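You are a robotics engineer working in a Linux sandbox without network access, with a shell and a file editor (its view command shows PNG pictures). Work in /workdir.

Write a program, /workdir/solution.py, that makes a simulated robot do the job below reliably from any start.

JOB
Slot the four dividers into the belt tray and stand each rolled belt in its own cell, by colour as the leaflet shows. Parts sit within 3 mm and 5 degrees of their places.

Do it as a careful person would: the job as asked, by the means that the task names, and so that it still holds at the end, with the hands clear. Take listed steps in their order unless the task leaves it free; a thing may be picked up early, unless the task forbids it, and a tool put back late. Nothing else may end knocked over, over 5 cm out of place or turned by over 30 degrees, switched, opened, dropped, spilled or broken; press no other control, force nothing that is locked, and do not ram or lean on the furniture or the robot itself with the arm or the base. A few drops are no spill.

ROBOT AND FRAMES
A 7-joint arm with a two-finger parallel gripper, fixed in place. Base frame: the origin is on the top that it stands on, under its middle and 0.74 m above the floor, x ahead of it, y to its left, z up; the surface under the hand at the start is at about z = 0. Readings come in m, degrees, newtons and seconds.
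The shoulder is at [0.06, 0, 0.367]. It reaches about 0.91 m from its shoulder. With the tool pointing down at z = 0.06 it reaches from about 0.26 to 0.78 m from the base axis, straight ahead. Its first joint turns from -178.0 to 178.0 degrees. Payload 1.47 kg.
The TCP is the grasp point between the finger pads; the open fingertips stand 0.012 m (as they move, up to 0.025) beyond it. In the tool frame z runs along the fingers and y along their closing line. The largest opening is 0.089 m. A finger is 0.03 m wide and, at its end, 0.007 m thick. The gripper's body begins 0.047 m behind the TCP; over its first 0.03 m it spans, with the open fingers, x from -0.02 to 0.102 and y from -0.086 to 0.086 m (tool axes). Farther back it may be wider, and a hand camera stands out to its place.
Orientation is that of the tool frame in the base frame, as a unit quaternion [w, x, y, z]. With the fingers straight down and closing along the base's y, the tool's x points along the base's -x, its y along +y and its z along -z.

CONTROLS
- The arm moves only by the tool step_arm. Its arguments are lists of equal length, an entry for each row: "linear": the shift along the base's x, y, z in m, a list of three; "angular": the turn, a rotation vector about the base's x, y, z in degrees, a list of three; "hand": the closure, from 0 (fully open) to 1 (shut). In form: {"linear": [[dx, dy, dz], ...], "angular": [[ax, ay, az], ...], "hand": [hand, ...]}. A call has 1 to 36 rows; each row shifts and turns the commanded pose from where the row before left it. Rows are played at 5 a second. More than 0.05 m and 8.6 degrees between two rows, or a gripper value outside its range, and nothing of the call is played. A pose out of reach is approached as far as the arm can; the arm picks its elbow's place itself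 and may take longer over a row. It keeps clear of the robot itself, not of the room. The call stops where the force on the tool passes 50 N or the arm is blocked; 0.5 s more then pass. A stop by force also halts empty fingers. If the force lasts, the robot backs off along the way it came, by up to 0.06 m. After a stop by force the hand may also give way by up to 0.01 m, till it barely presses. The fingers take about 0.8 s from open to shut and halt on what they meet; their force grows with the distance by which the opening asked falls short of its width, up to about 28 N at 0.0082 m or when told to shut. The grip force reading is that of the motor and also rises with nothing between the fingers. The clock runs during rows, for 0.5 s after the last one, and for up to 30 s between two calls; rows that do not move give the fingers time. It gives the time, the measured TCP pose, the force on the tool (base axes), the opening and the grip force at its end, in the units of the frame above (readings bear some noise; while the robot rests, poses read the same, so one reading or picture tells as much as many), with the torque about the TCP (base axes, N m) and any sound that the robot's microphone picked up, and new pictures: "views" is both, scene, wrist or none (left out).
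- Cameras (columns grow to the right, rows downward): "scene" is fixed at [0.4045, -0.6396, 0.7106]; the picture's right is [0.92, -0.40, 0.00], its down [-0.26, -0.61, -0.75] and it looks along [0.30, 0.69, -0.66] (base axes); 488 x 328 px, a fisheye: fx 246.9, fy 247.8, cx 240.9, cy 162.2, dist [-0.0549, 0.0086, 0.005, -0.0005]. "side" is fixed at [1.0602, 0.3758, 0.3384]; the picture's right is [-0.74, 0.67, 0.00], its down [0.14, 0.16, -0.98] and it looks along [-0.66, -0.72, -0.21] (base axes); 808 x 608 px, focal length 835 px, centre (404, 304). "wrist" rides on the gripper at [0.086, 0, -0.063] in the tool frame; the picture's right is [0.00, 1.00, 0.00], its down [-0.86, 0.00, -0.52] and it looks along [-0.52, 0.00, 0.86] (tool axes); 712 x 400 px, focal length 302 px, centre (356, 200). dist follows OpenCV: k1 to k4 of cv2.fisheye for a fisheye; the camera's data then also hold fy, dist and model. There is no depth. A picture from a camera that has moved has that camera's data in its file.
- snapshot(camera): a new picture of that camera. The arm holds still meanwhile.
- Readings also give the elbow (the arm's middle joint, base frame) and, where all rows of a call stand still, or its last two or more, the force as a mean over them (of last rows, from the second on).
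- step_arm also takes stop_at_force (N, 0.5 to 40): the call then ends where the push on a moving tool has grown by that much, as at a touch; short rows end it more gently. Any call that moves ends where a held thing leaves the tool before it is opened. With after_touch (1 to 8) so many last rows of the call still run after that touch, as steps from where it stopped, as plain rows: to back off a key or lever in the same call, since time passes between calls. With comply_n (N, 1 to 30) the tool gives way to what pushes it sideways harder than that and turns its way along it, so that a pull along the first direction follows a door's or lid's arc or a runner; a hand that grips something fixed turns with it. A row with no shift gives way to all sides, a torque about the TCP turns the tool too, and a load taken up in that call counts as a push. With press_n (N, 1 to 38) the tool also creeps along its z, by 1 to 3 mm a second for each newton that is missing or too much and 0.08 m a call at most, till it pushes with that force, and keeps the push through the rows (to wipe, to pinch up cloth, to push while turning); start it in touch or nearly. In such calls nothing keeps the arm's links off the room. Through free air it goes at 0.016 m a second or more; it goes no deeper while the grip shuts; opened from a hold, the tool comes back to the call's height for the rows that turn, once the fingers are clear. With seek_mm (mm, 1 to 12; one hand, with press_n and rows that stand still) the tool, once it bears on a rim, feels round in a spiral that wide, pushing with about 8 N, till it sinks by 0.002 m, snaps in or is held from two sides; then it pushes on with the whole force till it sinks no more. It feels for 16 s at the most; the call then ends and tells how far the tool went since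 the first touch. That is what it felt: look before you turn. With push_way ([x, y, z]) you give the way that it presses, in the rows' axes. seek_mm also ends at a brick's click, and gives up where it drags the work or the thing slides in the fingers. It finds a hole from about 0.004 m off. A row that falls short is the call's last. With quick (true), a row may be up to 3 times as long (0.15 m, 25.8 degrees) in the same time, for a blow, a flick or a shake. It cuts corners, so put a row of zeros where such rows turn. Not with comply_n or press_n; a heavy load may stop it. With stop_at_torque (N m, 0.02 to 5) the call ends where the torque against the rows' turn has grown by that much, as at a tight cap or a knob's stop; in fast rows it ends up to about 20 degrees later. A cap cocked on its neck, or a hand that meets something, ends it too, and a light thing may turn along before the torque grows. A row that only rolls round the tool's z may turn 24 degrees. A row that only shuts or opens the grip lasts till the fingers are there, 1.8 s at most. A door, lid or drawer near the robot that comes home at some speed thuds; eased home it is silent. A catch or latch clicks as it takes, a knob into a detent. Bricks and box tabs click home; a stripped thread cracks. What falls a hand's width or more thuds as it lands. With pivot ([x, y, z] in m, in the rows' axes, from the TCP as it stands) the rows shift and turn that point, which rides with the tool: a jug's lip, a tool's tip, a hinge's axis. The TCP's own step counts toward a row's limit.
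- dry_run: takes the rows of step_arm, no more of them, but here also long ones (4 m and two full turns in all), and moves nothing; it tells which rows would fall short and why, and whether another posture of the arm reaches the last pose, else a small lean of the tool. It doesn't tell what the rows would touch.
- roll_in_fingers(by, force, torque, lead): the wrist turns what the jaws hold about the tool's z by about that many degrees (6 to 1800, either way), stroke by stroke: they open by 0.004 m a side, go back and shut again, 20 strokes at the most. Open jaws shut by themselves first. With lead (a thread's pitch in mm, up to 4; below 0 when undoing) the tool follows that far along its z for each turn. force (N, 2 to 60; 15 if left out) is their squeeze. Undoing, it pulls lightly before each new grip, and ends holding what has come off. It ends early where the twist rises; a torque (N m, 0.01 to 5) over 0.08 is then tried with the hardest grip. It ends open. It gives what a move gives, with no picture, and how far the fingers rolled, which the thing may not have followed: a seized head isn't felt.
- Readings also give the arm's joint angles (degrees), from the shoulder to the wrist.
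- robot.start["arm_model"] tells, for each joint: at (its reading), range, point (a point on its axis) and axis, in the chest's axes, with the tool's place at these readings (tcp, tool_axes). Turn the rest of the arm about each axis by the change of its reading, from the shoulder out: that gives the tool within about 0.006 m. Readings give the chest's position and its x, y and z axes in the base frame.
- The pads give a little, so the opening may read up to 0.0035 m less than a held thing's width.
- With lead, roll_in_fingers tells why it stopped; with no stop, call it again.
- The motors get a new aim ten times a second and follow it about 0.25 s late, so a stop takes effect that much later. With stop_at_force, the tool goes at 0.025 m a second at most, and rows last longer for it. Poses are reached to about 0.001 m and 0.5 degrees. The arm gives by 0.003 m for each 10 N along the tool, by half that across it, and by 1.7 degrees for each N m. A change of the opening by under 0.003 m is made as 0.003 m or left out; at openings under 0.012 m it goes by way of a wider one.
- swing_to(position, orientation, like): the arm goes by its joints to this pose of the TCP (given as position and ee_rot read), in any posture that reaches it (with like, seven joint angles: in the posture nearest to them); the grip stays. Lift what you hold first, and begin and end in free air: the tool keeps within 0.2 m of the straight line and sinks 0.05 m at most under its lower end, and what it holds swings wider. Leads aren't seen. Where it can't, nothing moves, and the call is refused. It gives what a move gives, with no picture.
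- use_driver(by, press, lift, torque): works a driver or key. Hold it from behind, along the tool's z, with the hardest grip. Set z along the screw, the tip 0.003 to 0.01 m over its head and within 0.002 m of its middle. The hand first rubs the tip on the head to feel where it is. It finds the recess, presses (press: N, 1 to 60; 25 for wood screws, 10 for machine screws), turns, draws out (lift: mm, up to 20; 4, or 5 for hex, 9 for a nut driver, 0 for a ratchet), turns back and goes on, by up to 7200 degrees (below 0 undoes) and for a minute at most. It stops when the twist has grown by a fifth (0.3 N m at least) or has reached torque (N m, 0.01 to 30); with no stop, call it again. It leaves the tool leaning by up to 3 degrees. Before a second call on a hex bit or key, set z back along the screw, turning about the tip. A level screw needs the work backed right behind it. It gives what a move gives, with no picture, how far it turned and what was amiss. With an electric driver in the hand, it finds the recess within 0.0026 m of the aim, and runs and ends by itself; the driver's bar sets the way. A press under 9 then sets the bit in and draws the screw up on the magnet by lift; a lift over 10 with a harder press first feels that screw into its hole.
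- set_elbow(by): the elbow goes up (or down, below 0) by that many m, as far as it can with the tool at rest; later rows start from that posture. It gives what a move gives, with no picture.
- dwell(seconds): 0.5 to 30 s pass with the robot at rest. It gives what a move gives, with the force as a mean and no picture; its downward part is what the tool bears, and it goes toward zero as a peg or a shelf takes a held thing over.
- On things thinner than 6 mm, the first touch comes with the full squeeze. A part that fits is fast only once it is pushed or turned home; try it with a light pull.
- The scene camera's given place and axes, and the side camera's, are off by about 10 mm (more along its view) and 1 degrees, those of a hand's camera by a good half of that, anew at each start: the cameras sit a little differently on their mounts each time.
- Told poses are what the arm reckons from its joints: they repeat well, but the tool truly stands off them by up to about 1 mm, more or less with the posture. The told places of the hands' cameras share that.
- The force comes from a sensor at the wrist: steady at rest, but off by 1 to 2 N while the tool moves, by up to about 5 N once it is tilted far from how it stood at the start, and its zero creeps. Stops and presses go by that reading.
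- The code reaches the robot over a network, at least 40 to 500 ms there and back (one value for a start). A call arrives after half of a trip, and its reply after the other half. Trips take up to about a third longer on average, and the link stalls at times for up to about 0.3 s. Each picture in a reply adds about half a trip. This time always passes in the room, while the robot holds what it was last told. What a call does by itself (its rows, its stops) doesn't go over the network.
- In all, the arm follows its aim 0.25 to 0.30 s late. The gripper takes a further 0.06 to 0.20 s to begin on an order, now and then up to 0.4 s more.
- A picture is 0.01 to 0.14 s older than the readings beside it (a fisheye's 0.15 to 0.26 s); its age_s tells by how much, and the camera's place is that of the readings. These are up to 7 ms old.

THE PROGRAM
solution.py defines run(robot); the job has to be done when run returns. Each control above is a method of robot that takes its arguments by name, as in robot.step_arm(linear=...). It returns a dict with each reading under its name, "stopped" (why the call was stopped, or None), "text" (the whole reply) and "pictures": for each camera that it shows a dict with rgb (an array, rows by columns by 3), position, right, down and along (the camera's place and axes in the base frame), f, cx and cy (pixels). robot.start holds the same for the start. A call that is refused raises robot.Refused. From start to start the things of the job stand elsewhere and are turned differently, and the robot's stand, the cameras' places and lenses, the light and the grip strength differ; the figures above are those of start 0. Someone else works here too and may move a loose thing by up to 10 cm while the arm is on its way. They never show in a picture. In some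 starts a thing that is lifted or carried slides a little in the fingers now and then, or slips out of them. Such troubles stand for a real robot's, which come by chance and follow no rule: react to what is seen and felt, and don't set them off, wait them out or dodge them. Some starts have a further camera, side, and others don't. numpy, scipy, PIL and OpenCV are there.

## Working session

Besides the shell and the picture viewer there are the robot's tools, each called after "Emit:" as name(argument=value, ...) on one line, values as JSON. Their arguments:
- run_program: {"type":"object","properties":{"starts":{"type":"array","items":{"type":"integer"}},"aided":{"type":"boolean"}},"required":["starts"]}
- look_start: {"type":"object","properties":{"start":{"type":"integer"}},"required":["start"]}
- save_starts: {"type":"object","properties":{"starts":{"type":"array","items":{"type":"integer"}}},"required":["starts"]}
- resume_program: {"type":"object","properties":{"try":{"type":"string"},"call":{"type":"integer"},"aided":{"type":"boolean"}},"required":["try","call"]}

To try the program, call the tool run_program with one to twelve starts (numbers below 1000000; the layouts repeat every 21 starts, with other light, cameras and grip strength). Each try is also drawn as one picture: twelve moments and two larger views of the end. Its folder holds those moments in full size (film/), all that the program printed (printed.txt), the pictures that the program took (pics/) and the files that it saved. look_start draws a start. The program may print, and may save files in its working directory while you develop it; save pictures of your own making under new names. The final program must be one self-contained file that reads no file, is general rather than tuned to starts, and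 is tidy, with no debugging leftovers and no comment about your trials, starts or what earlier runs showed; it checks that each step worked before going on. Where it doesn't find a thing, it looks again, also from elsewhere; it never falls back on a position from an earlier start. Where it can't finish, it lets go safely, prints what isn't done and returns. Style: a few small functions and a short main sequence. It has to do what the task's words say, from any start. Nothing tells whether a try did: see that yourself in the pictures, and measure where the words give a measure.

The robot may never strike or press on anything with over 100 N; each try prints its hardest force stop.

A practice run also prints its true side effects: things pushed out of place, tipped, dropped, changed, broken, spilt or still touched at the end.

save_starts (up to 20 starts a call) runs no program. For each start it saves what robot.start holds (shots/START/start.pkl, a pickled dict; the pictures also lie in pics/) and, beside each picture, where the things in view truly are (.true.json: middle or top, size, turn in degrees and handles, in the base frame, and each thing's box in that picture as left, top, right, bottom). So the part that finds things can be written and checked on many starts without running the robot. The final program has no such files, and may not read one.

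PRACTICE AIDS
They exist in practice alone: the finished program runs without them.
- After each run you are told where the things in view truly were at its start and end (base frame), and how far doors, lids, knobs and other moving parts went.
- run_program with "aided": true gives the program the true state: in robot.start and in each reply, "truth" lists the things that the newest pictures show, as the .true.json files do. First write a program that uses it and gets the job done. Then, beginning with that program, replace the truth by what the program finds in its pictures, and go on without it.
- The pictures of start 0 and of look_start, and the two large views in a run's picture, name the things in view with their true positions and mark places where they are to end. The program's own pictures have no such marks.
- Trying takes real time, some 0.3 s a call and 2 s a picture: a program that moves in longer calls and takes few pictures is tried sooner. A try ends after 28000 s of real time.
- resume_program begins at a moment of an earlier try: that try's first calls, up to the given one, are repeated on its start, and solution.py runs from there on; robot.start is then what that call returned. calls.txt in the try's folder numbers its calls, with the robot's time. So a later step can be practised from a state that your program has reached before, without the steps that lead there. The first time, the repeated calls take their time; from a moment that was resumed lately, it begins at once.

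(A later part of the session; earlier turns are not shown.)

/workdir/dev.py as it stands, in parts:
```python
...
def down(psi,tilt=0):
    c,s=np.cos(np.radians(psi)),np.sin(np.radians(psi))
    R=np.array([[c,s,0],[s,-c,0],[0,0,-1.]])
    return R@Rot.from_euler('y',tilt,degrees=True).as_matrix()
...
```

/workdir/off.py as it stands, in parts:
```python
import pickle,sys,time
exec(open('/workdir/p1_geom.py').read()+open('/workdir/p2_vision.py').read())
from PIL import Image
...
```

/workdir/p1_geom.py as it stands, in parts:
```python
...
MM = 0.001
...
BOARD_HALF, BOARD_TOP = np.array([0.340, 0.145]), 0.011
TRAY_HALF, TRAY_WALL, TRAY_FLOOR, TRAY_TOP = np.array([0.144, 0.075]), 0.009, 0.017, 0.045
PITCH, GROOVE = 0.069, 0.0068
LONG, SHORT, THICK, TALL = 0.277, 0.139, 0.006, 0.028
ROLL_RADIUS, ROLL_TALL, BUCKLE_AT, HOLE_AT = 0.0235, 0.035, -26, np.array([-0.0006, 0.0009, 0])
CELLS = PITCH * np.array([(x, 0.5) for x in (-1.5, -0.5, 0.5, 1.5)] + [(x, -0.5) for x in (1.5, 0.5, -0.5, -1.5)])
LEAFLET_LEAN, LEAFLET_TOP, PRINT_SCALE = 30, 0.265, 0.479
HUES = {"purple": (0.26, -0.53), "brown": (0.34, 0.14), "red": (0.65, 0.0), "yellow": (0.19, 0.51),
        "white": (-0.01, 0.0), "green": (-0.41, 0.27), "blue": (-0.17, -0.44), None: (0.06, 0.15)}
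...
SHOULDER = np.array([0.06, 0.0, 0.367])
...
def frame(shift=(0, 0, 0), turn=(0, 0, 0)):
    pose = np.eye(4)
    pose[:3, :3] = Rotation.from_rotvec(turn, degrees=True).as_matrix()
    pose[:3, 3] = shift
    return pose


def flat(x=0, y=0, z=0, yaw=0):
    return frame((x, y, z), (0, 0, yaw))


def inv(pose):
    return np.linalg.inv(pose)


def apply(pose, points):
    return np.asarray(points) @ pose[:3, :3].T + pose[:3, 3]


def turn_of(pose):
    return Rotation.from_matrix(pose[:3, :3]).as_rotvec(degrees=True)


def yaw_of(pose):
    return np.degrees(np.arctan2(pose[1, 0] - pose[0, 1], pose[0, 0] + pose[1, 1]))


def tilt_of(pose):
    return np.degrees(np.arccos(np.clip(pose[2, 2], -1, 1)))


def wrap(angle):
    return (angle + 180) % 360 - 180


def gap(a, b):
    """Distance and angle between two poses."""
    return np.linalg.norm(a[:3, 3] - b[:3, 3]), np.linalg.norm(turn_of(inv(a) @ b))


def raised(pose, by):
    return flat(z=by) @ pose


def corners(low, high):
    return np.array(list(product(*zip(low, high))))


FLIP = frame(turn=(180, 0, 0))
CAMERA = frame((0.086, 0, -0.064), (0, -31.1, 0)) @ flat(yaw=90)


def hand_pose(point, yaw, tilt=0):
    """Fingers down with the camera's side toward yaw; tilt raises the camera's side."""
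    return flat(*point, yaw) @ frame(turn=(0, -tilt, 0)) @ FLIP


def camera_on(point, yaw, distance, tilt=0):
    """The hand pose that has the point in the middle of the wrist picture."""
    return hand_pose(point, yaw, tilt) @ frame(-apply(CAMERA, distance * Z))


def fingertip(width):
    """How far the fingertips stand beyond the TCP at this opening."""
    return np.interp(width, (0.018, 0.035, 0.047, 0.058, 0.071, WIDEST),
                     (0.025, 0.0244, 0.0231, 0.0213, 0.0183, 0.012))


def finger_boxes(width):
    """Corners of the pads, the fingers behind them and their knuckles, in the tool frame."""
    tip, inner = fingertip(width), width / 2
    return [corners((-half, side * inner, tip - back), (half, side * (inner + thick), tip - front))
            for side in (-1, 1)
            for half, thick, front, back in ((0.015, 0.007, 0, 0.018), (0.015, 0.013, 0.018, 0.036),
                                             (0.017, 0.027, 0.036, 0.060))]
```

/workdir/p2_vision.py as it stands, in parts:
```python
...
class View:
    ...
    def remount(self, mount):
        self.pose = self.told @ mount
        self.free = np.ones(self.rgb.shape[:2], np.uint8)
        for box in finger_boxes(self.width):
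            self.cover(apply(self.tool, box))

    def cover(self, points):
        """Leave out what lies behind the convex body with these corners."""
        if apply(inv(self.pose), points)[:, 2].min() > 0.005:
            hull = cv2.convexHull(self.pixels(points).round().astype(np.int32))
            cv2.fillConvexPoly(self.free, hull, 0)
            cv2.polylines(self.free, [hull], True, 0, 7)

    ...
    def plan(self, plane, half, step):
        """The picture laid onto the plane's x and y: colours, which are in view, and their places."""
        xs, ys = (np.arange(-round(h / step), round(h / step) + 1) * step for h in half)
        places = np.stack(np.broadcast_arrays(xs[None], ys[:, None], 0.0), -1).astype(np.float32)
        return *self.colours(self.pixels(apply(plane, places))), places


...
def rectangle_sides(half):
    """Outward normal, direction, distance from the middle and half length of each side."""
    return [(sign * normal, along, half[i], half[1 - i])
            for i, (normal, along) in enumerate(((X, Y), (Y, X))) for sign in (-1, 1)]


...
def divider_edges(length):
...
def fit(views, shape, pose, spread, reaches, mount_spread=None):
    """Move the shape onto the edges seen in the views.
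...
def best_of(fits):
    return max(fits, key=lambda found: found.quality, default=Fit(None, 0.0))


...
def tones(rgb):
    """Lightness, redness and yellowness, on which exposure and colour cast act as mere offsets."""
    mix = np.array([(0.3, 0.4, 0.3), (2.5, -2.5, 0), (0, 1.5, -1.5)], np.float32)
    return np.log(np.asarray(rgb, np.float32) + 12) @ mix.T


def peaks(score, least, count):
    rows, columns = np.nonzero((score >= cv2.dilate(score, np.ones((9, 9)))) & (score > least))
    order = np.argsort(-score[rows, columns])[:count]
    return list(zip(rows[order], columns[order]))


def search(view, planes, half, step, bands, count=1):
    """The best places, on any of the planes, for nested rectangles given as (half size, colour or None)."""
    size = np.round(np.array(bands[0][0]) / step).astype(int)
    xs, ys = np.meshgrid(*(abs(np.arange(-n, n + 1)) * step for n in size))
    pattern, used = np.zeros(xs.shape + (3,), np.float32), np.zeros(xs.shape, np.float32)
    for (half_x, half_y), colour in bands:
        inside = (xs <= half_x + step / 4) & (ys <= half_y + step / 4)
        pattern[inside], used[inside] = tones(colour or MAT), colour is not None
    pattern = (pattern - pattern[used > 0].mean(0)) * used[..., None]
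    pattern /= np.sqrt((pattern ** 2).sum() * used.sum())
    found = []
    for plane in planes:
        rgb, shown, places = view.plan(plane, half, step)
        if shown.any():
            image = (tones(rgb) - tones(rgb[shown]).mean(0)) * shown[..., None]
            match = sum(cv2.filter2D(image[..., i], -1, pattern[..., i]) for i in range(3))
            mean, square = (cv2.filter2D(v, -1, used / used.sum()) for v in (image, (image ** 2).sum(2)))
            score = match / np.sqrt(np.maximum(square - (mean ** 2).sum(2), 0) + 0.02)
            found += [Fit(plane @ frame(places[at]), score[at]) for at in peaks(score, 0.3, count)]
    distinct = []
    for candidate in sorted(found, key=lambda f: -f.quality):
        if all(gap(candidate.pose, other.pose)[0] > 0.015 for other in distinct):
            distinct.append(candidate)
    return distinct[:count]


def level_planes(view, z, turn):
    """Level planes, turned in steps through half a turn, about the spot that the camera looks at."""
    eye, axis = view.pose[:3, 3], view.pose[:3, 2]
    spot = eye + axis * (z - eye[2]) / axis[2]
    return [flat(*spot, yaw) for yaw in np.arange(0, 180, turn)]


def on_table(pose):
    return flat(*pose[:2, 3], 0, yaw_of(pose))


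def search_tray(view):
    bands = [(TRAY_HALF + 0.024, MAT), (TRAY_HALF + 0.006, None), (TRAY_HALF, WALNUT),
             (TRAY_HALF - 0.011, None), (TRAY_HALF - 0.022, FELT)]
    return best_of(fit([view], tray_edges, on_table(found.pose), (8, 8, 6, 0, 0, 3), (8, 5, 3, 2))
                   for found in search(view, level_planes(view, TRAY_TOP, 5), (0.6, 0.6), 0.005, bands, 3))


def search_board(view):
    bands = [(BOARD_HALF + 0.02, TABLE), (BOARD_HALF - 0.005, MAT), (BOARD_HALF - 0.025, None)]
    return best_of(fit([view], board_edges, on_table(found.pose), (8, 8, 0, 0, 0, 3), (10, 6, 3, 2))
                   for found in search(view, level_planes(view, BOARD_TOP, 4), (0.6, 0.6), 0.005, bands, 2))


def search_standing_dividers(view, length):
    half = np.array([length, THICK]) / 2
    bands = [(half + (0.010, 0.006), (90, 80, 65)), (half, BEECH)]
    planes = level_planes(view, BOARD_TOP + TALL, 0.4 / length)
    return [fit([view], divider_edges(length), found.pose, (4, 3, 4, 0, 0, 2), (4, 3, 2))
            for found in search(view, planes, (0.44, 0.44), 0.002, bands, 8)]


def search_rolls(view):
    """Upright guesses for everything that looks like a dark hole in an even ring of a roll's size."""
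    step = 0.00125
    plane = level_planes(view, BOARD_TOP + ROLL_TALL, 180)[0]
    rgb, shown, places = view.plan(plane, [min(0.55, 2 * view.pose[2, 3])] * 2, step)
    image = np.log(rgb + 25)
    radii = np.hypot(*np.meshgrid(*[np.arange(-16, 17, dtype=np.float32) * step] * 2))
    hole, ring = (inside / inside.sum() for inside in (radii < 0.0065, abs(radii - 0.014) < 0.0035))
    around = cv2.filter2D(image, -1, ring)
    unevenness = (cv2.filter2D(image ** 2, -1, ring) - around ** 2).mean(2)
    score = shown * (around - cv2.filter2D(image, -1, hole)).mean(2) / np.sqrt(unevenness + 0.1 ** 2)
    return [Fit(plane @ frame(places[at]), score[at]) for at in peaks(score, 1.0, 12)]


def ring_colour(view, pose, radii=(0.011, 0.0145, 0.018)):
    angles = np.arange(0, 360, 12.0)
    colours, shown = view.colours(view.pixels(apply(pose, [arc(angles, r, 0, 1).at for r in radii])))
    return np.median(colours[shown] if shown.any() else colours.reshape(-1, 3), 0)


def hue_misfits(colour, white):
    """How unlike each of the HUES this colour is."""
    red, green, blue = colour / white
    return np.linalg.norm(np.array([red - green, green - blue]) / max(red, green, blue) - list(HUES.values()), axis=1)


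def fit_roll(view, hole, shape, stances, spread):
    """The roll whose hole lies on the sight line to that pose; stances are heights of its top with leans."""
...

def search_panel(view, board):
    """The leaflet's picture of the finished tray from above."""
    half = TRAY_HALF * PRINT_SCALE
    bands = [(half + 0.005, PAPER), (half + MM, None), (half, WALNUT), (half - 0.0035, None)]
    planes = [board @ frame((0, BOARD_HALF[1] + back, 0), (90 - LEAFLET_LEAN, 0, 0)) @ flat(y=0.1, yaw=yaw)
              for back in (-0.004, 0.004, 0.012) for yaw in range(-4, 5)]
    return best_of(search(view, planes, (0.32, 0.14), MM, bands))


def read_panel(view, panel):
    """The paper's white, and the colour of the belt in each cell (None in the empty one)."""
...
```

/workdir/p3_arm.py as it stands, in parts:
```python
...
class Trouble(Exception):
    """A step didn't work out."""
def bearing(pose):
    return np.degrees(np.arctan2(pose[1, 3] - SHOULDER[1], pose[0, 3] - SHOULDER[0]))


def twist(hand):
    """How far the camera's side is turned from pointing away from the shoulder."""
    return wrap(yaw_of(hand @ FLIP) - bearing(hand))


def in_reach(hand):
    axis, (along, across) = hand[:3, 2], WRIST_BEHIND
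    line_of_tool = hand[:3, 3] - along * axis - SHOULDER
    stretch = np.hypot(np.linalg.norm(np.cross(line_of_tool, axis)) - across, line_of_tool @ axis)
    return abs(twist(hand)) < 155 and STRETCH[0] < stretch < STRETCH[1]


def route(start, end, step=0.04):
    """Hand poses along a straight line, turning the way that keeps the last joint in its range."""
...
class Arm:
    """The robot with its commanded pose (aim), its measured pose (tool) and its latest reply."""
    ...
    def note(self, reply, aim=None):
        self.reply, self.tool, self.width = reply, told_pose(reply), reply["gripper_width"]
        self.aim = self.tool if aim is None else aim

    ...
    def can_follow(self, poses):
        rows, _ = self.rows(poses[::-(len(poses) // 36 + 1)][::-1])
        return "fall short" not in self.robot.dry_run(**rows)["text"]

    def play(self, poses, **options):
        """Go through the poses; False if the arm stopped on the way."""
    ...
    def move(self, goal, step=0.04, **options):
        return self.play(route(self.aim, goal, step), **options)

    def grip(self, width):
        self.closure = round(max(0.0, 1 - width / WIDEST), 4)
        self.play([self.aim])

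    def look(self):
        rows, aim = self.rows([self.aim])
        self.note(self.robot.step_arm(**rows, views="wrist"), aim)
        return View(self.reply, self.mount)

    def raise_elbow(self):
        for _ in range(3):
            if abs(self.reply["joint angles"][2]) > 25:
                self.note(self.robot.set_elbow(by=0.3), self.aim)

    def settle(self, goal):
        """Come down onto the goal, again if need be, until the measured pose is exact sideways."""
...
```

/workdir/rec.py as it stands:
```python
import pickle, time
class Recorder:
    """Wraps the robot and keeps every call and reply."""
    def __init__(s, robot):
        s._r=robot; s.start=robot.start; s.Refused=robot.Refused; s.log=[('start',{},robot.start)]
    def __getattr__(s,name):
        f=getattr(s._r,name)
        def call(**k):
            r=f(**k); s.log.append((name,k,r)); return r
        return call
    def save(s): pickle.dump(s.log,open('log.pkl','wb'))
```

```bash
cd /workdir && python3 - <<'E'
s=open('p1_geom.py').read()
a=s.index('def finger_boxes')
s=s[:a]+'''def finger_boxes(width):
    """The pads, the fingers behind them and their knuckles, as pairs of corners in the tool frame."""
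    tip, inner = fingertip(width), width / 2
    return [((-half, side * inner, tip - back), (half, side * (inner + thick), tip - front))
            for side in (-1, 1)
            for half, thick, front, back in ((0.015, 0.007, 0, 0.018), (0.015, 0.013, 0.018, 0.036),
                                             (0.017, 0.027, 0.036, 0.060))]


def hand_points(width):
    """Points all through the fingers and the gripper's body, in the tool frame."""
    body = [((-0.03, -0.092, -0.08), (0.11, 0.092, -0.042)), ((-0.05, -0.07, -0.25), (0.11, 0.07, -0.08))]
    return np.vstack([filled(*box, 0.0075) for box in finger_boxes(width)] + [filled(*box, 0.025) for box in body])


def distance(blocks, points):
    """The least room between the points and the blocks."""
    def to(block):
        local = apply(inv(block.pose), points)
        beside = np.linalg.norm(np.maximum(abs(local[:, :2]) - block.half, 0), axis=1) - block.radius
        return np.maximum(beside, local[:, 2]).min()
    return min(map(to, blocks), default=np.inf)
'''
s=s.replace('''def corners(low, high):
    return np.array(list(product(*zip(low, high))))
''','''def filled(low, high, step=np.inf):
    """A grid of points through the box with these corners; without a step, its eight corners."""
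    return np.array(list(product(*(np.linspace(a, b, 2 + int(abs(b - a) / step)) for a, b in zip(low, high)))))
''')
s=s.replace('''FLIP = frame''','''# A top face, a rectangle grown by a radius, with all that lies under it.
Block = namedtuple("Block", "pose half radius")
FLIP = frame''')
s=s.replace('''def hand_pose(''','''ROBOT_STAND = [Block(flat(0, 0.038, 0.10), (0.135, 0.173), 0.003), Block(flat(z=0.35), (0.06, 0), 0.075)]


def hand_pose(''').replace('''flat(yaw=90)


ROBOT''','''flat(yaw=90)
ROBOT''')
open('p1_geom.py','w').write(s)
s=open('p2_vision.py').read()
s=s.replace("self.cover(apply(self.tool, box))","self.cover(apply(self.tool, filled(*box)))")
s=s.replace('''def search_rolls(view):
    """Upright guesses for everything that looks like a dark hole in an even ring of a roll's size."""
    step = 0.00125
    plane = level_planes(view, BOARD_TOP + ROLL_TALL, 180)[0]
    rgb, shown, places = view.plan(plane, [min(0.55, 2 * view.pose[2, 3])] * 2, step)
''','''def search_holes(view, plane, half):
    """Everything on the plane that looks like a dark hole in an even ring of a roll's size."""
    step = 0.00125
    rgb, shown, places = view.plan(plane, (half, half), step)
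''').replace("peaks(score, 1.0, 12)","peaks(score, 3.2, 12)")
s=s.replace('''def search_standing_dividers(view, length):
    half = np.array([length, THICK]) / 2
''','''def search_dividers(view, length):
    half = np.array([length, THICK]) / 2
''').replace('''    return [fit([view], divider_edges(length), found.pose, (4, 3, 4, 0, 0, 2), (4, 3, 2))
            for found in search(view, planes, (0.44, 0.44), 0.002, bands, 8)]''','''    return search(view, planes, [min(0.44, 1.4 * view.pose[2, 3])] * 2, 0.002, bands, 20)''')
s=s.replace('''            image = (tones(rgb) - tones(rgb[shown]).mean(0)) * shown[..., None]
''','''            image = tones(rgb)
            image = (image - np.float32(cv2.mean(image, shown.view(np.uint8))[:3])) * shown[..., None]
''')
open('p2_vision.py','w').write(s)
E
cat > p4_parts.py <<'E'


# ---------------------------------------------------------------- the parts

# The hand's pose in the part's frame, and a lean of the whole hand that lasts only until the part is lifted.
Grip = namedtuple("Grip", "cost hand lean")
STANDING, IN_ANY_POSE = (2, 2, 0, 0, 0, 8), (3, 3, 4, 6, 6, 8)


class Part:
    """A loose part: seats are its right poses in the tray's frame, and pose is where it was last seen."""
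    pose = None

    def body(self):
        half = np.add(self.half, self.radius)
        return filled((*-half, -self.tall), (*half, 0), 0.02)

    def error(self, tray):
        """Distance and angle from its seat."""
        return min((gap(self.pose, tray @ seat) for seat in self.seats), key=lambda off: off[1])

    def pinch(self, offset, depth, yaw, tilt):
        """The hand with the middle of its fingertips so far along and under the top face."""
        return flat(yaw=yaw) @ hand_pose((offset, 0, -depth), 0, tilt) @ frame(-Z * fingertip(self.width))


class Divider(Part):
    width, opening, tall, radius, drop = THICK, 0.022, TALL, 0, 0

    def __init__(self, name, length, x, yaw):
        self.name, self.length, self.half = name, length, (length / 2, THICK / 2)
        self.edges = divider_edges(length)
        self.seats = [flat(x, 0, TRAY_TOP, yaw + turn) for turn in (0, 180)]

    def grips(self):
        """A short divider is held off its middle, where the long one crosses it."""
        offsets = {0.0: 0, 0.035: 1, -0.035: 1} if self.length == LONG else {0.024: 0, -0.024: 1, -0.034: 2}
        return [Grip(offsets[offset] + abs(tilt - 15) / 10 + abs(lean),
                     self.pinch(offset, 0.017 - 0.015 * np.sin(np.radians(tilt)), yaw, tilt),
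                     frame(-0.008 * Z, lean * X) @ frame(0.008 * Z))
                for offset, yaw, tilt, lean in product(offsets, (0, 180), (0, 15, 25, 35), range(-12, 13, 2))]

    def standing(self, view, guess):
        return fit([view], self.edges, guess, (4, 3, 2, 0, 0, 2), (8, 5, 3, 2))

    def in_hand(self, view, guess):
        return best_of(fit([view], self.edges, guess @ frame(along * X, pitch * Y), (3, 0.5, 2, 0.3, 2, 0.3),
                           (12, 8, 5, 3, 3)) for along, pitch in product((0, -0.006, 0.006), (0, -6, 6)))


class Roll(Part):
    width, opening, tall, half, radius, drop = 2 * ROLL_RADIUS, 0.061, ROLL_TALL, (0, 0), 0.027, 0.005
    edges = staticmethod(roll_top_edges)

    def __init__(self, colour, cell):
        self.name, self.colour = f"{colour} belt", colour
        self.seats = [flat(*cell, TRAY_FLOOR + ROLL_TALL, -87 - BUCKLE_AT)]

    def grips(self):
        """Best is a shallow, level grip beside the buckle: the fingers can't open inside a cell."""
        return [Grip(abs(np.sin(np.radians(yaw))) + abs(tilt) / 20 + (tilt < 0) / 10 + 100 * depth,
                     self.pinch(0, depth, BUCKLE_AT + yaw, tilt), frame())
                for yaw, (depth, tilt) in product(range(0, 360, 15), [(0.009, 0), (0.0075, 10), (0.0075, -10)]
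                                                  + [(0.016, tilt) for tilt in range(-20, 50, 10)])]

    def in_hand(self, view, guess):
        holes = search_holes(view, guess, 0.04)
        hole = holes[0].pose if holes else guess @ frame(HOLE_AT)
        return fit_roll(view, hole, roll_edges, [(guess[2, 3], turn_of(guess @ flat(yaw=-yaw_of(guess))))], IN_ANY_POSE)
E
cat > p5_bench.py <<'E'


# ---------------------------------------------------------------- the bench

class Bench:
    """What is known of the things on the table, and the hand's ways among them."""

    def __init__(self, arm):
        self.arm, self.tray, self.board, self.white = arm, None, None, None
        self.parts = [Divider("long divider", LONG, 0, 0)] + [
            Divider(f"{name} short divider", SHORT, x, 90)
            for name, x in (("left", -PITCH), ("middle", 0), ("right", PITCH))]
        self.held = self.grasp = None

    def blocks(self, without=None):
        blocks = ROBOT_STAND + [Block(frame(), (9, 9), 0)]
        if self.tray is not None:
            blocks += [Block(self.tray @ frame(n * (d - TRAY_WALL / 2) + Z * TRAY_TOP),
                             (abs(n) * TRAY_WALL / 2 + t * h)[:2], 0) for n, t, d, h in rectangle_sides(TRAY_HALF)]
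        if self.board is not None:
            blocks += [Block(raised(self.board, BOARD_TOP), BOARD_HALF, 0),
                       Block(leaflet_plane(self.board, -0.006) @ flat(y=0.155), (0.28, 0.16), 0)]
        return blocks + [part for part in self.parts if part.pose is not None and part is not without]

    def has_room(self, hands, points, room, without=None):
        return distance(self.blocks(without), np.vstack([apply(hand, points) for hand in hands])) > room

    def over_tray(self, pose):
        return (abs(apply(inv(self.tray), pose[:3, 3])[:2]) < TRAY_HALF).all()

    def way_to(self, goal):
        """Up, across and down to the goal, or None if the arm can't go there."""
        points = hand_points(self.arm.width)
        if self.held:
            points = np.vstack([points, apply(inv(self.grasp), self.held.body())])
        for height in np.arange(0.08, 0.36, 0.03) if in_reach(goal) else ():
            up, over = (raised(hand, max(0, height - hand[2, 3])) for hand in (self.arm.aim, goal))
            across = route(up, over)
            if self.has_room([up] + across, points, 0.02):
                way = route(self.arm.aim, up) + across + route(over, goal)
                if self.arm.can_follow(way):
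                    return way
        return None

    def travel(self, *goals):
        """Go to the first of the goals that the arm can get to."""
        self.arm.raise_elbow()
        way = next(filter(None, map(self.way_to, goals)), None)
        if way is None or not self.arm.play(way):
            raise Trouble("the hand didn't get through")

    def look_from(self, *hands):
        points = hand_points(self.arm.width)
        self.travel(*(hand for hand in hands if self.has_room([hand], points, 0.02)))
        return self.arm.look()

    def look_down_at(self, point, height, yaw=None):
        yaw = bearing(frame(point)) if yaw is None else yaw
        return self.look_from(*(camera_on(point, yaw + turn, height, tilt) for tilt in (31, 15, 45)
                                for turn in (0, -45, 45, -90, 90, -135, 135)))

    # ---- the tray, the board and the leaflet

    def find_tray(self):
        """Look round until the tray is in view."""
        first = bearing(self.arm.aim if self.tray is None else self.tray)
        for way in wrap(first + np.array([0, 45, -45, 90, -90, 135, -135])).clip(-140, 140):
            hand = hand_pose(apply(flat(*SHOULDER[:2], 0.40, way), 0.45 * X), way, 25)
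            self.arm.swing(hand)
            found = search_tray(self.arm.look())
            if found.quality > 0.55:
                facing = bearing(found.pose) - 90 if self.tray is None else yaw_of(self.tray)
                return self.move_tray(facing_like(on_table(found.pose), facing))
        raise Trouble("the tray isn't to be seen")

    def move_tray(self, pose):
        for part in self.parts:
            if part.pose is not None and self.tray is not None and self.over_tray(part.pose):
                part.pose = pose @ inv(self.tray) @ part.pose
        self.tray = pose

    def track_tray(self, views):
        found = fit(views, tray_edges, on_table(self.tray), (3, 3, 1, 0, 0, 1), (12, 8, 5, 3, 2))
        if found.quality < 0.4:
            return False
        self.move_tray(found.pose)
        return True

    def calibrate(self):
        """Find how the camera sits on the hand from views all round the tray; gives the view of the whole board."""
        middle, facing = apply(self.tray, 0.04 * Z), yaw_of(self.tray) + 90
        views = [self.look_down_at(middle, 0.38, facing)]
        nearest = facing + 90 * round(wrap(bearing(self.tray) - facing) / 90)
        for turn in (None, -90, 0, 90):
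            if turn is not None:
                views.append(self.look_from(camera_on(middle, nearest + turn, 0.23)))
            found = fit(views, tray_edges, self.tray, (8, 8, 0, 0, 0, 1), (14, 9, 5, 3, 2), (5, 5, 5, 0.6, 0.6, 0.6))
            self.tray, self.arm.mount = found.pose, inv(views[0].told) @ views[0].pose
        if found.quality < 0.7:
            self.arm.mount = frame()
            raise Trouble("the views of the tray don't agree")
        views[0].remount(self.arm.mount)
        return views[0]

    def read_leaflet(self, overview):
        """Find the board and its leaflet, and learn from this which belt goes where."""
        found = search_board(overview)
        if found.quality < 0.3:
            raise Trouble("the board isn't to be seen")
        for turn, x in product((0, 180), (0.135, 0.05, 0.2)):
            self.board = facing_like(found.pose, yaw_of(self.tray) + turn)
            spot, facing = apply(self.board, (x, 0.177, 0.055)), yaw_of(self.board) - 90
            view = self.look_from(*(camera_on(spot, facing + way, 0.25) for way in (0, -20, 20, -40, 40, -70, 70)))
            panel = search_panel(view, self.board)
            self.white, colours = read_panel(view, panel.pose) if panel.quality > 0.6 else (None, None)
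            if colours:
                self.tray = facing_like(self.tray, yaw_of(self.board))
                self.parts += [Roll(colour, cell) for colour, cell in zip(colours, CELLS) if colour]
                return
        raise Trouble("the leaflet isn't to be read")

    # ---- the parts

    def holes(self, view):
        """The hole of each colour's roll in the view."""
        plane = level_planes(view, BOARD_TOP + ROLL_TALL, 180)[0]
        return {list(HUES)[hue_misfits(ring_colour(view, hole.pose), self.white)[:-1].argmin()]: hole.pose
                for hole in search_holes(view, plane, min(0.55, 2 * view.pose[2, 3]))[::-1]
                if apply(inv(self.board), hole.pose[:3, 3])[1] < BOARD_HALF[1]}

    def scan(self, view):
        """Note the rolls in the view, and search it for any dividers whose place isn't known."""
        holes = self.holes(view)
        for roll in self.parts[4:]:
            if roll.colour in holes and (roll.pose is None or gap(roll.pose, holes[roll.colour])[0] > 0.015):
                roll.pose = holes[roll.colour]
        for length in (LONG, SHORT):
            missing = [part for part in self.parts[:4] if part.pose is None and part.length == length]
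            fits = [missing[0].standing(view, guess.pose) for guess in search_dividers(view, length)] if missing else []
            for found in sorted(fits, key=lambda found: -found.quality):
                if missing and found.quality > 0.62 and self.has_room([found.pose], missing[0].body() * (1, 0, 0), MM):
                    missing.pop(0).pose = found.pose

    def measure(self, part, view):
        """The pose of a part that stands about where it was, or None."""
        if isinstance(part, Divider):
            found = part.standing(view, part.pose)
        else:
            hole = self.holes(view).get(part.colour)
            if hole is None:
                return None
            floors, shape = ((TRAY_FLOOR,), roll_top_edges) if self.over_tray(hole) else ((BOARD_TOP, 0), roll_edges)
            found = fit_roll(view, hole, shape, [(floor + ROLL_TALL, 0 * Z) for floor in floors], STANDING)
            if found.quality < 0.78:
                leans = [(floors[0] + 0.031, 22 * flat(yaw=way)[:3, 0]) for way in range(0, 360, 30)]
                leaning = fit_roll(view, hole, shape, leans, IN_ANY_POSE)
                found = leaning if leaning.quality > found.quality + 0.05 else found
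        return found.pose if found.quality > 0.6 else None

    def stations(self):
        """Views over the board and the table round it."""
        for x, y, turn in ((-0.22, -0.08, 0), (0.22, -0.08, 0), (0, 0, 0), (-0.3, -0.05, 90), (0.25, -0.05, 90),
                           (0, -0.2, 90)):
            yield self.look_down_at(apply(self.board, (x, y, 0.04)), 0.3, yaw_of(self.board) + 90 + turn)

    def take_stock(self, overview):
        self.scan(overview)
        stations = self.stations()
        for _ in range(2):
            if any(part.pose is None for part in self.parts):
                self.scan(next(stations))

    def confirm(self, part):
        """Look closely at where the part was last seen; True if it is there or thereabouts."""
        for _ in range(3):
            if part.pose is None:
                return False
            last = part.pose
            view = self.look_down_at(last[:3, 3], 0.19)
            part.pose = self.measure(part, view)
            if part.pose is not None and gap(last, part.pose)[0] < 0.03:
                return True
            self.scan(view)
        return False

    def locate(self, part):
        stations = self.stations()
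        while not self.confirm(part):
            view = next(stations, None)
            if view is None:
                raise Trouble(f"the {part.name} isn't to be seen")
            self.scan(view)
E
cat > p6_job.py <<'E'


# ---------------------------------------------------------------- the job

HOVER = 0.05
SPARE_SPOTS = ((0, 0.09, BOARD_TOP), (-0.2, -0.05, BOARD_TOP), (0.2, -0.02, BOARD_TOP), (-0.1, -0.2, 0), (0, -0.2, 0))
NUDGES = MM * np.array([(0, 0), (0, 0), (0.6, 0), (-0.6, 0), (0, 0.5), (0, -0.5), (0.7, 0.6), (-0.7, -0.6),
                        (0.7, -0.6), (-0.7, 0.6), (1.3, 0), (-1.3, 0), (0, 1.1), (0, -1.1)])


def above(part_pose, grasp):
    return part_pose @ flat(z=HOVER) @ grasp


def spare_places(bench, part):
    """Free places on the table where the part can be stood, in several turns."""
    for (x, y, z), yaw in product(SPARE_SPOTS, (0, 90, 180, 270)):
        place = bench.board @ flat(x, y, z + part.tall, yaw)
        if bench.has_room([place], part.body() * (1, 1, 0) - Z * (part.tall - 0.012), 0.01, part):
            yield place


def choose_grip(bench, part):
    """The best grip that takes the part to its seat, else to a spare place; gives the grip and that pose."""
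    points = np.vstack([hand_points(part.width), hand_points(part.opening)])

    def works(pose, hand):
        return in_reach(pose @ hand) and in_reach(above(pose, hand)) and bench.has_room([pose @ hand], points, MM, part)

    grips = [grip for grip in sorted(part.grips(), key=lambda grip: grip.cost) if works(part.pose @ grip.lean, grip.hand)]
    for places in ([raised(bench.tray @ seat, part.drop) for seat in part.seats], list(spare_places(bench, part))):
        for grip in grips:
            pick = part.pose @ grip.lean
            for place in sorted(places, key=lambda place: abs(twist(place @ grip.hand))):
                if works(place, grip.hand):
                    way = bench.way_to(above(pick, grip.hand))
                    if way and bench.arm.can_follow(way + [pick @ grip.hand]):
                        return grip, place
                    break
    raise Trouble(f"the {part.name} is out of reach")


def pick_up(bench, part):
    """Take the part and lift it; gives where it is to go."""
    arm = bench.arm
    arm.grip(part.opening)
    bench.locate(part)
    grip, place = choose_grip(bench, part)
    bench.travel(above(part.pose @ grip.lean, grip.hand))
    planned, part.pose = part.pose, bench.measure(part, arm.look())
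    if part.pose is None or (np.array(gap(planned, part.pose)) > (0.006, 8)).any():
        raise Trouble(f"the {part.name} has moved")
    hover, hand = above(part.pose @ grip.lean, grip.hand), part.pose @ grip.lean @ grip.hand
    arm.move(hover)
    reached = arm.move(hand, 0.005, stop_at_force=6)
    if reached:
        arm.grip(0)
    if not reached or not -0.004 < arm.width - part.width < 0.008:
        arm.grip(part.opening)
        arm.move(hover)
        raise Trouble(f"the fingers missed the {part.name}")
    bench.held, bench.grasp, part.pose = part, grip.hand, None
    arm.move(hover, 0.01)
    return place


def sight_in(bench, part, place):
    """Hover over the place and measure the held part and the tray; gives the hand's pose for setting it down."""
    arm, seat = bench.arm, inv(bench.tray) @ place
    for _ in range(3):
        if arm.width < part.width - 0.004:
            bench.held = None
            raise Trouble(f"the {part.name} slipped out")
        bench.travel(above(place, bench.grasp))
        view = arm.look()
        found = part.in_hand(view, view.tool @ inv(bench.grasp))
        if found.quality < 0.4:
            continue
        bench.grasp = inv(found.pose) @ view.tool
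        if not bench.over_tray(place):
            return place @ bench.grasp
        view.cover(apply(found.pose, part.body()))
        if bench.track_tray([view]):
            return bench.tray @ seat @ bench.grasp
        bench.find_tray()
        place = bench.tray @ seat
    raise Trouble(f"the {part.name} and the tray aren't to be seen together")


def slot_in(bench, divider, place):
    """Lower the divider into its grooves, feeling for them, and press it home."""
    arm, seat = bench.arm, inv(bench.tray) @ place
    for nudge in NUDGES:
        goal = sight_in(bench, divider, bench.tray @ seat)
        goal = goal @ inv(bench.grasp) @ flat(*nudge) @ bench.grasp
        arm.settle(raised(goal, TALL + 0.002))
        goal = frame(arm.aim[:3, 3] - raised(goal, TALL + 0.002)[:3, 3]) @ goal
        if arm.move(raised(goal, TALL - 0.003), MM, stop_at_force=3):
            for wiggle in NUDGES[1:6]:
                arm.move(raised(goal @ flat(*wiggle), -0.003), 0.002, stop_at_force=8)
                if arm.tool[2, 3] < goal[2, 3] + 0.003:
                    return
        arm.move(raised(arm.aim, goal[2, 3] + HOVER - arm.aim[2, 3]), 0.01)
    raise Trouble(f"the {divider.name} doesn't go in")


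def set_down(bench, part, place):
    """Lower the part until it stands, or until the fingertips are just over the tray's rim."""
    arm, seat = bench.arm, inv(bench.tray) @ raised(place, -part.drop * bench.over_tray(place))
    for _ in range(3):
        goal = sight_in(bench, part, bench.tray @ seat)
        lowest = apply(goal, hand_points(part.width))[:, 2].min()
        goal = raised(goal, max(-MM, TRAY_TOP + MM - lowest) if bench.over_tray(place) else -MM)
        arm.move(raised(goal, 0.035))
        arm.move(raised(goal, 0.008), 0.005, stop_at_force=4) and arm.move(goal, 0.002, stop_at_force=4)
        if arm.tool[2, 3] < goal[2, 3] + 0.006:
            return
        arm.move(raised(arm.aim, goal[2, 3] + HOVER - arm.aim[2, 3]), 0.01)
    raise Trouble(f"the {part.name} doesn't go down")


def let_go(bench):
    arm, part = bench.arm, bench.held
    arm.grip(part.opening)
    bench.held, part.pose = None, arm.tool @ inv(bench.grasp)
    arm.move(raised(arm.aim, HOVER), 0.015)


def is_home(bench, part):
    return part.pose is not None and (np.array(part.error(bench.tray)) < (0.0015, 3)).all()


def inspect(bench, parts):
    """Measure the tray and these parts in it from two sides."""
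    spot = np.mean([apply(bench.tray, part.seats[0][:3, 3]) for part in parts], 0)
    facing = yaw_of(bench.tray) + 45 + 90 * round(wrap(bearing(bench.tray) - yaw_of(bench.tray) - 90) / 90)
    views = [bench.look_from(camera_on(spot, facing + turn, 0.2)) for turn in (0, 90)]
    if not bench.track_tray(views):
        bench.find_tray()
        raise Trouble("the tray has moved")
    for part in parts:
        if isinstance(part, Roll):
            part.pose = bench.measure(part, views[0])
        if part.pose is not None:
            found = fit(views, part.edges, part.pose, (2, 2, 2, 1, 1, 1), (6, 4, 3, 2))
            part.pose = found.pose if found.quality > 0.4 else None


def put_home(bench, part):
    """Pick, place and check the part until it sits in its seat."""
    for _ in range(8):
        try:
            place = pick_up(bench, part) if bench.held is None else bench.tray @ part.seats[0]
            (slot_in if isinstance(part, Divider) and bench.over_tray(place) else set_down)(bench, part, place)
            let_go(bench)
            if bench.over_tray(place):
                inspect(bench, [part])
            if is_home(bench, part):
                return
        except Trouble as trouble:
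            print(f"Trying again: {trouble}.")
    raise Trouble(f"the {part.name} doesn't sit in its place")


def run(robot):
    bench = Bench(Arm(robot))
    try:
        bench.arm.move(raised(bench.arm.aim, max(0, 0.35 - bench.arm.aim[2, 3])))
        bench.find_tray()
        overview = bench.calibrate()
        bench.read_leaflet(overview)
        bench.take_stock(overview)
        for part in bench.parts:
            put_home(bench, part)
        inspect(bench, bench.parts)
    except Trouble as trouble:
        print(f"Stopped: {trouble}.")
    print("Not done:", [part.name for part in bench.parts if not is_home(bench, part)])
E
python3 - <<'E'
s=open('/workdir/p2_vision.py').read()
s=s.replace('''def search_panel(view, board):''','''def leaflet_plane(board, back):
    """The leaflet's face, with its foot so far behind the board."""
    return board @ frame((0, BOARD_HALF[1] + back, 0), (90 - LEAFLET_LEAN) * X)


def search_panel(view, board):''').replace('''[board @ frame((0, BOARD_HALF[1] + back, 0), (90 - LEAFLET_LEAN, 0, 0)) @ flat(y=0.1, yaw=yaw)''','''[leaflet_plane(board, back) @ flat(y=0.1, yaw=yaw)''')
s=s.replace('''def on_table(pose):
    return flat(*pose[:2, 3], 0, yaw_of(pose))


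''','')
open('/workdir/p2_vision.py','w').write(s)
s=open('/workdir/p1_geom.py').read()
s=s.replace('''def filled(''','''def on_table(pose):
    return flat(*pose[:2, 3], 0, yaw_of(pose))


def facing_like(pose, yaw):
    """The pose, or the pose turned by half a turn, whichever is nearer to that yaw."""
    return pose @ flat(yaw=180 * (abs(wrap(yaw_of(pose) - yaw)) > 90))


def filled(''')
open('/workdir/p1_geom.py','w').write(s)
s=open('/workdir/p3_arm.py').read()
s=s.replace('''    def grip(self''','''    def swing(self, goal):
        """Go high over the table to the goal, with the elbow up."""
        *vector, w = Rotation.from_matrix(goal[:3, :3]).as_quat()
        try:
            self.note(self.robot.swing_to(position=goal[:3, 3].tolist(), orientation=[w, *vector],
                                          like=[bearing(goal), -10, 0, 125, 0, 40, -twist(goal)]))
        except self.robot.Refused:
            self.move(goal)

    def grip(self''')
open('/workdir/p3_arm.py','w').write(s)
E
cat > build.sh <<'E'
#!/bin/bash
cd /workdir; cat p1_geom.py <(echo; echo) p2_vision.py p3_arm.py p4_parts.py p5_bench.py p6_job.py > core.py
python3 -c "import core" && wc -l core.py
E
chmod +x build.sh
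cat > devrun.py <<'E'
"""Runs core.run with a trace of the main steps in trace.txt and all calls in log.pkl."""
import sys, time, pickle, traceback, functools, shutil
sys.path.insert(0,'/workdir')
import numpy as np, core as C
from rec import Recorder
np.set_printoptions(suppress=True,precision=2,linewidth=200)
def P(p):
    return 'None' if p is None else '[%.1f %.1f %.1f y%.1f t%.1f]'%(*(p[:3,3]*1000),C.yaw_of(p),C.tilt_of(p))
def H(p): return P(p@C.FLIP)
def run(robot):
    r=Recorder(robot); out=open('trace.txt','w'); S={'b':None}; t0=time.process_time(); shutil.copy('/workdir/core.py','core_used.py')
    def say(*a):
        b=S['b']; print('%3d %5.0fs'%(len(r.log)-1,b.arm.reply['time_s'] if b else 0),*a,file=out,flush=True)
    def rel(p): 
        b=S['b']; return P(None if p is None else C.inv(b.tray)@p)
    def hook(owner,name,after=None,before=None):
        f=getattr(owner,name)
        @functools.wraps(f)
        def g(*a,**k):
            if before: before(*a,**k)
            try: v=f(*a,**k)
            except C.Trouble as e:
                if not getattr(e,'said',0): say('  TROUBLE in',name,':',e); e.said=1
                raise
            if after: after(v,*a,**k)
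            return v
        setattr(owner,name,g)
    hook(C.Bench,'__init__',lambda v,b,*a:S.update(b=b))
    exec(open('/workdir/hooks.py').read(),dict(globals(),**locals()))
    try: C.run(r)
    except Exception: traceback.print_exc(file=out); traceback.print_exc(limit=-2)
    finally:
        say('cpu %.0f'%(time.process_time()-t0)); r.save(); out.close()
E
cat > hooks.py <<'E'
B=C.Bench
hook(B,'find_tray',lambda v,b:say('find_tray',P(b.tray)))
hook(B,'calibrate',lambda v,b:say('calibrate',P(b.tray),b.arm.mount[:3,3]*1000,C.turn_of(b.arm.mount)))
hook(B,'read_leaflet',lambda v,b,*a:say('leaflet',rel(b.board),[p.name[:3] for p in b.parts[4:]]))
hook(B,'scan',lambda v,b,*a:say('scan',*[p.name[:3]+('-' if p.pose is None else str((C.apply(C.inv(b.tray),p.pose[:3,3])[:2]*1000).astype(int))) for p in b.parts]))
hook(B,'measure',lambda v,b,p,*a:say('  measure',p.name,rel(v),'q%.2f'%S['q']))
hook(B,'track_tray',lambda v,b,*a:say('  tray',v,P(b.tray),'q%.2f'%S['q']))
hook(B,'travel')
hook(C,'fit',lambda v,*a:S.update(q=v.quality))
hook(C,'best_of',lambda v,*a:S.update(q=v.quality))
hook(C,'put_home',None,lambda b,p:say('== PART',p.name))
def _g(v,b,p):
    h=v[0].hand@C.FLIP; say('  grip cost %.1f'%v[0].cost,P(h),'lean %.0f'%C.tilt_of(v[0].lean),'to',rel(v[1]))
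hook(C,'choose_grip',_g)
hook(C,'pick_up',lambda v,b,p:say('  picked w',b.arm.width,b.arm.reply['ft_force']))
def _h(v,p,view,guess):
    d=C.inv(guess)@v.pose; say('  in_hand d',d[:3,3]*1000,C.turn_of(d),'q%.2f'%v.quality) if v.pose is not None else say('  in_hand none')
hook(C.Divider,'in_hand',_h); hook(C.Roll,'in_hand',_h)
hook(C.Arm,'settle',lambda v,a,g:say('  settle',(a.tool-g)[:3,3]*1000))
def _p(v,a,poses,**k):
    if not v or 'stop_at_force' in k: say('    play',v,k.get('stop_at_force',''),'dz %.1f'%((a.tool-poses[-1])[2,3]*1000),a.reply['ft_force'],a.reply['ft_torque'],a.reply['stopped'] or ('' if v else 'SHORT'))
hook(C.Arm,'play',_p)
hook(C,'sight_in'); hook(C,'slot_in'); hook(C,'set_down'); hook(B,'locate')
def _i(v,b,parts):
    for p in parts:
        if p.pose is None: say('  inspect',p.name,'NONE'); continue
        seat=min(p.seats,key=lambda s:C.gap(b.tray@s,p.pose)[1]); d=C.inv(b.tray@seat)@p.pose
        say('  inspect',p.name,d[:3,3]*1000,C.turn_of(d),'q%.2f'%S['q'] if len(parts)==1 else '', 'ok' if C.is_home(b,p) else 'OFF')
hook(C,'inspect',_i)
E
cat > solution.py <<'E'
import sys; sys.path.insert(0,'/workdir')
from devrun import run
E
./build.sh; sed -i "s#^exec(open.*#from core import *#" off.py
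```

```text
1033 core.py
```

Emit:
run_program(starts=[1], aided=true)

```text
start 1: the program ran to its end; ended at 8889 s after 30076 calls; force stops 0; side effects: none; picture: runs/009_start1/film.png
truly, at the start (base frame, m): long divider middle [0.395, 0.37, 0.025], turned -90.0 degrees; short divider middle [0.345, 0.56, 0.025], turned 0.0 degrees; short divider middle [0.345, 0.61, 0.025], turned 0.0 degrees; short divider middle [0.345, 0.66, 0.025], turned 0.0 degrees; purple belt roll middle [0.282, 0.159, 0.029], turned 121.0 degrees; brown belt roll middle [0.208, 0.654, 0.029], turned -125.0 degrees; red belt roll middle [0.373, 0.155, 0.029], turned 177.0 degrees; yellow belt roll middle [0.198, 0.131, 0.029], turned -173.0 degrees; blue belt roll middle [0.171, 0.569, 0.029], turned -2.0 degrees; green belt roll middle [0.267, 0.07, 0.029], turned -173.0 degrees; white belt roll middle [0.378, 0.085, 0.029], turned -168.0 degrees; leaflet middle [0.535, 0.37, 0.133], turned -90.0 degrees; belt board middle [0.29, 0.37, 0.01], turned -90.0 degrees; belt tray middle [0.255, 0.37, 0.028], turned -90.0 degrees
truly, at the end (base frame, m): long divider middle [0.255, 0.37, 0.031], turned -90.0 degrees; short divider middle [0.345, 0.56, 0.025], turned 0.0 degrees; short divider middle [0.345, 0.61, 0.025], turned 0.0 degrees; short divider middle [0.345, 0.66, 0.025], turned 0.0 degrees; purple belt roll middle [0.282, 0.159, 0.029], turned 121.0 degrees; brown belt roll middle [0.208, 0.654, 0.029], turned -125.0 degrees; red belt roll middle [0.373, 0.155, 0.029], turned 177.0 degrees; yellow belt roll middle [0.198, 0.131, 0.029], turned -173.0 degrees; blue belt roll middle [0.171, 0.569, 0.029], turned -2.0 degrees; green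 belt roll middle [0.267, 0.07, 0.029], turned -173.0 degrees; white belt roll middle [0.378, 0.085, 0.029], turned -168.0 degrees; belt board middle [0.29, 0.37, 0.01], turned -90.0 degrees; belt tray middle [0.255, 0.37, 0.028], turned -90.0 degrees; leaflet middle [0.535, 0.37, 0.133], turned -90.0 degrees
Trying again: the long divider slipped out.
Trying again: the left short divider is out of reach.
Trying again: the left short divider is out of reach.
Trying again: the left short divider is out of reach.
Trying again: the left short divider is out of reach.
Trying again: the left short divider is out of reach.
Trying again: the left short divider is out of reach.
Trying again: the left short divider is out of reach.
Trying again: the left short divider is out of reach.
Stopped: the left short divider doesn't sit in its place.
Not done: ['left short divider', 'middle short divider', 'right short divider', 'purple belt', 'brown belt', 'red belt', 'yellow belt', 'white belt', 'green belt', 'blue belt']
```

```bash
cd /workdir && head -70 runs/009_start1/trace.txt | cut -c1-220; ls -la runs/009_start1
```

```text
  3     6s find_tray [252.8 370.8 0.0 y-89.4 t0.0]
 21    32s calibrate [255.1 369.5 0.0 y-89.9 t0.0] [ 2.99 -1.33 -2.12] [-0.21  0.05  0.43]
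 27    40s leaflet [1.1 34.1 0.0 y-0.0 t0.0] ['pur', 'bro', 'red', 'yel', 'whi', 'gre', 'blu']
 27    40s scan lon[  0 140] lef[-240   89] mid[-289   89] rig[-190   90] pur[213  25] bro[-285  -43] red[217 120] yel[240 -54] whi[286 125] gre[302  14] blu-
 30    62s scan lon[  0 140] lef[-240   89] mid[-289   89] rig[-190   90] pur[213  25] bro[-285  -43] red[217 120] yel[240 -54] whi[286 125] gre[302  14] blu[-201  -85]
 30    62s == PART long divider
 34    69s   measure long divider [-0.3 139.9 37.0 y-179.9 t0.0] q0.89
 36    69s   grip cost 7.5 [0.0 0.0 8.0 y0.0 t0.0] lean 6 to [0.0 -0.0 45.0 y180.0 t0.0]
 39    74s   measure long divider [-0.6 140.2 39.4 y180.0 t0.0] q0.82
 41    78s     play True 6 dz -0.2 [0.2, 0.0, 0.1] [0.0, 0.03, 0.0] 
 43    82s   picked w 0.0 [-0.2, 0.0, 0.0]
 43    82s   TROUBLE in sight_in : the long divider slipped out
 68    94s scan lon[  0 140] lef[-240   89] mid[-289   89] rig[-190   90] pur[213  25] bro[-285  -43] red[217 120] yel[240 -54] whi[286 125] gre[302  14] blu[-201  -85]
 71   107s   measure long divider [-0.2 139.7 37.4 y-179.7 t0.0] q0.89
 73   107s   grip cost 7.5 [0.0 0.0 8.0 y0.0 t0.0] lean 6 to [0.0 -0.0 45.0 y180.0 t0.0]
 76   112s   measure long divider [-0.2 140.1 39.8 y-179.7 t0.0] q0.84
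 78   116s     play True 6 dz -0.3 [0.3, 0.1, 0.0] [-0.02, 0.04, -0.01] 
 80   120s   picked w 0.006 [0.1, -0.1, -0.6]
 85   125s   in_hand d [ 0.01 -0.13  0.27] [ 0.   -0.31  0.  ] q0.75
 85   125s   tray True [255.5 369.7 0.3 y-89.9 t0.0] q0.93
 88   130s   settle [-0.08 -0.   -0.46]
 89   132s     play True 3 dz -0.3 [0.0, 0.5, 0.2] [-0.04, 0.02, -0.02] 
 90   136s     play False 8 dz 3.3 [0.3, 0.0, 0.0] [0.09, 0.01, -0.02] stopped in row 14: the force on the tool changed by as much as was asked; the commanded pose now lies on the row's line, as far along as the tool got
102   152s   tray True [255.4 369.5 0.0 y-89.9 t0.0] q0.87
102   152s   inspect long divider [0.65 0.01 0.26] [ 0.19 -0.07  0.01] q0.85 ok
102   152s == PART left short divider
107   160s   measure left short divider [-239.7 90.4 39.0 y90.0 t0.0] q0.96
3847   160s   TROUBLE in choose_grip : the left short divider is out of reach
3854  1249s   measure left short divider [-239.7 90.5 38.8 y90.0 t0.0] q0.96
7594  1249s   TROUBLE in choose_grip : the left short divider is out of reach
7601  2337s   measure left short divider [-239.8 90.4 38.8 y90.0 t0.0] q0.96
11341  2337s   TROUBLE in choose_grip : the left short divider is out of reach
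11348  3431s   measure left short divider [-239.7 90.4 38.9 y90.0 t0.0] q0.96
15088  3431s   TROUBLE in choose_grip : the left short divider is out of reach
15095  4513s   measure left short divider [-239.7 90.4 38.9 y90.0 t0.0] q0.96
18835  4513s   TROUBLE in choose_grip : the left short divider is out of reach
18842  5602s   measure left short divider [-239.7 90.4 38.9 y90.0 t0.0] q0.96
22582  5602s   TROUBLE in choose_grip : the left short divider is out of reach
22589  6699s   measure left short divider [-239.7 90.4 38.8 y90.0 t0.0] q0.96
26329  6699s   TROUBLE in choose_grip : the left short divider is out of reach
26336  7799s   measure left short divider [-239.7 90.4 38.9 y90.0 t0.0] q0.96
30076  7799s   TROUBLE in choose_grip : the left short divider is out of reach
30076  7799s   TROUBLE in put_home : the left short divider doesn't sit in its place
30076  7799s cpu 584
total 141344
drwxr-xr-x  4 agent agent      4096 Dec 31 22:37 .
drwxr-xr-x 14 agent agent      4096 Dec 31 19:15 ..
-rw-r--r--  1 agent agent    677707 Jan  1  1970 calls.txt
-rw-r--r--  1 agent agent     47692 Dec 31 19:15 core_used.py
drwxr-xr-x  2 agent agent      4096 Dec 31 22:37 film
-rw-r--r--  1 agent agent   1081545 Jan  1  1970 film.png
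-rw-r--r--  1 agent agent 142886592 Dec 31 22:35 log.pkl
drwxr-xr-x  2 agent agent      4096 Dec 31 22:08 pics
-rw-r--r--  1 agent agent       711 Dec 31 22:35 printed.txt
-rw-r--r--  1 agent agent        65 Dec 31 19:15 solution.py
-rw-r--r--  1 agent agent      3517 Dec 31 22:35 trace.txt
```

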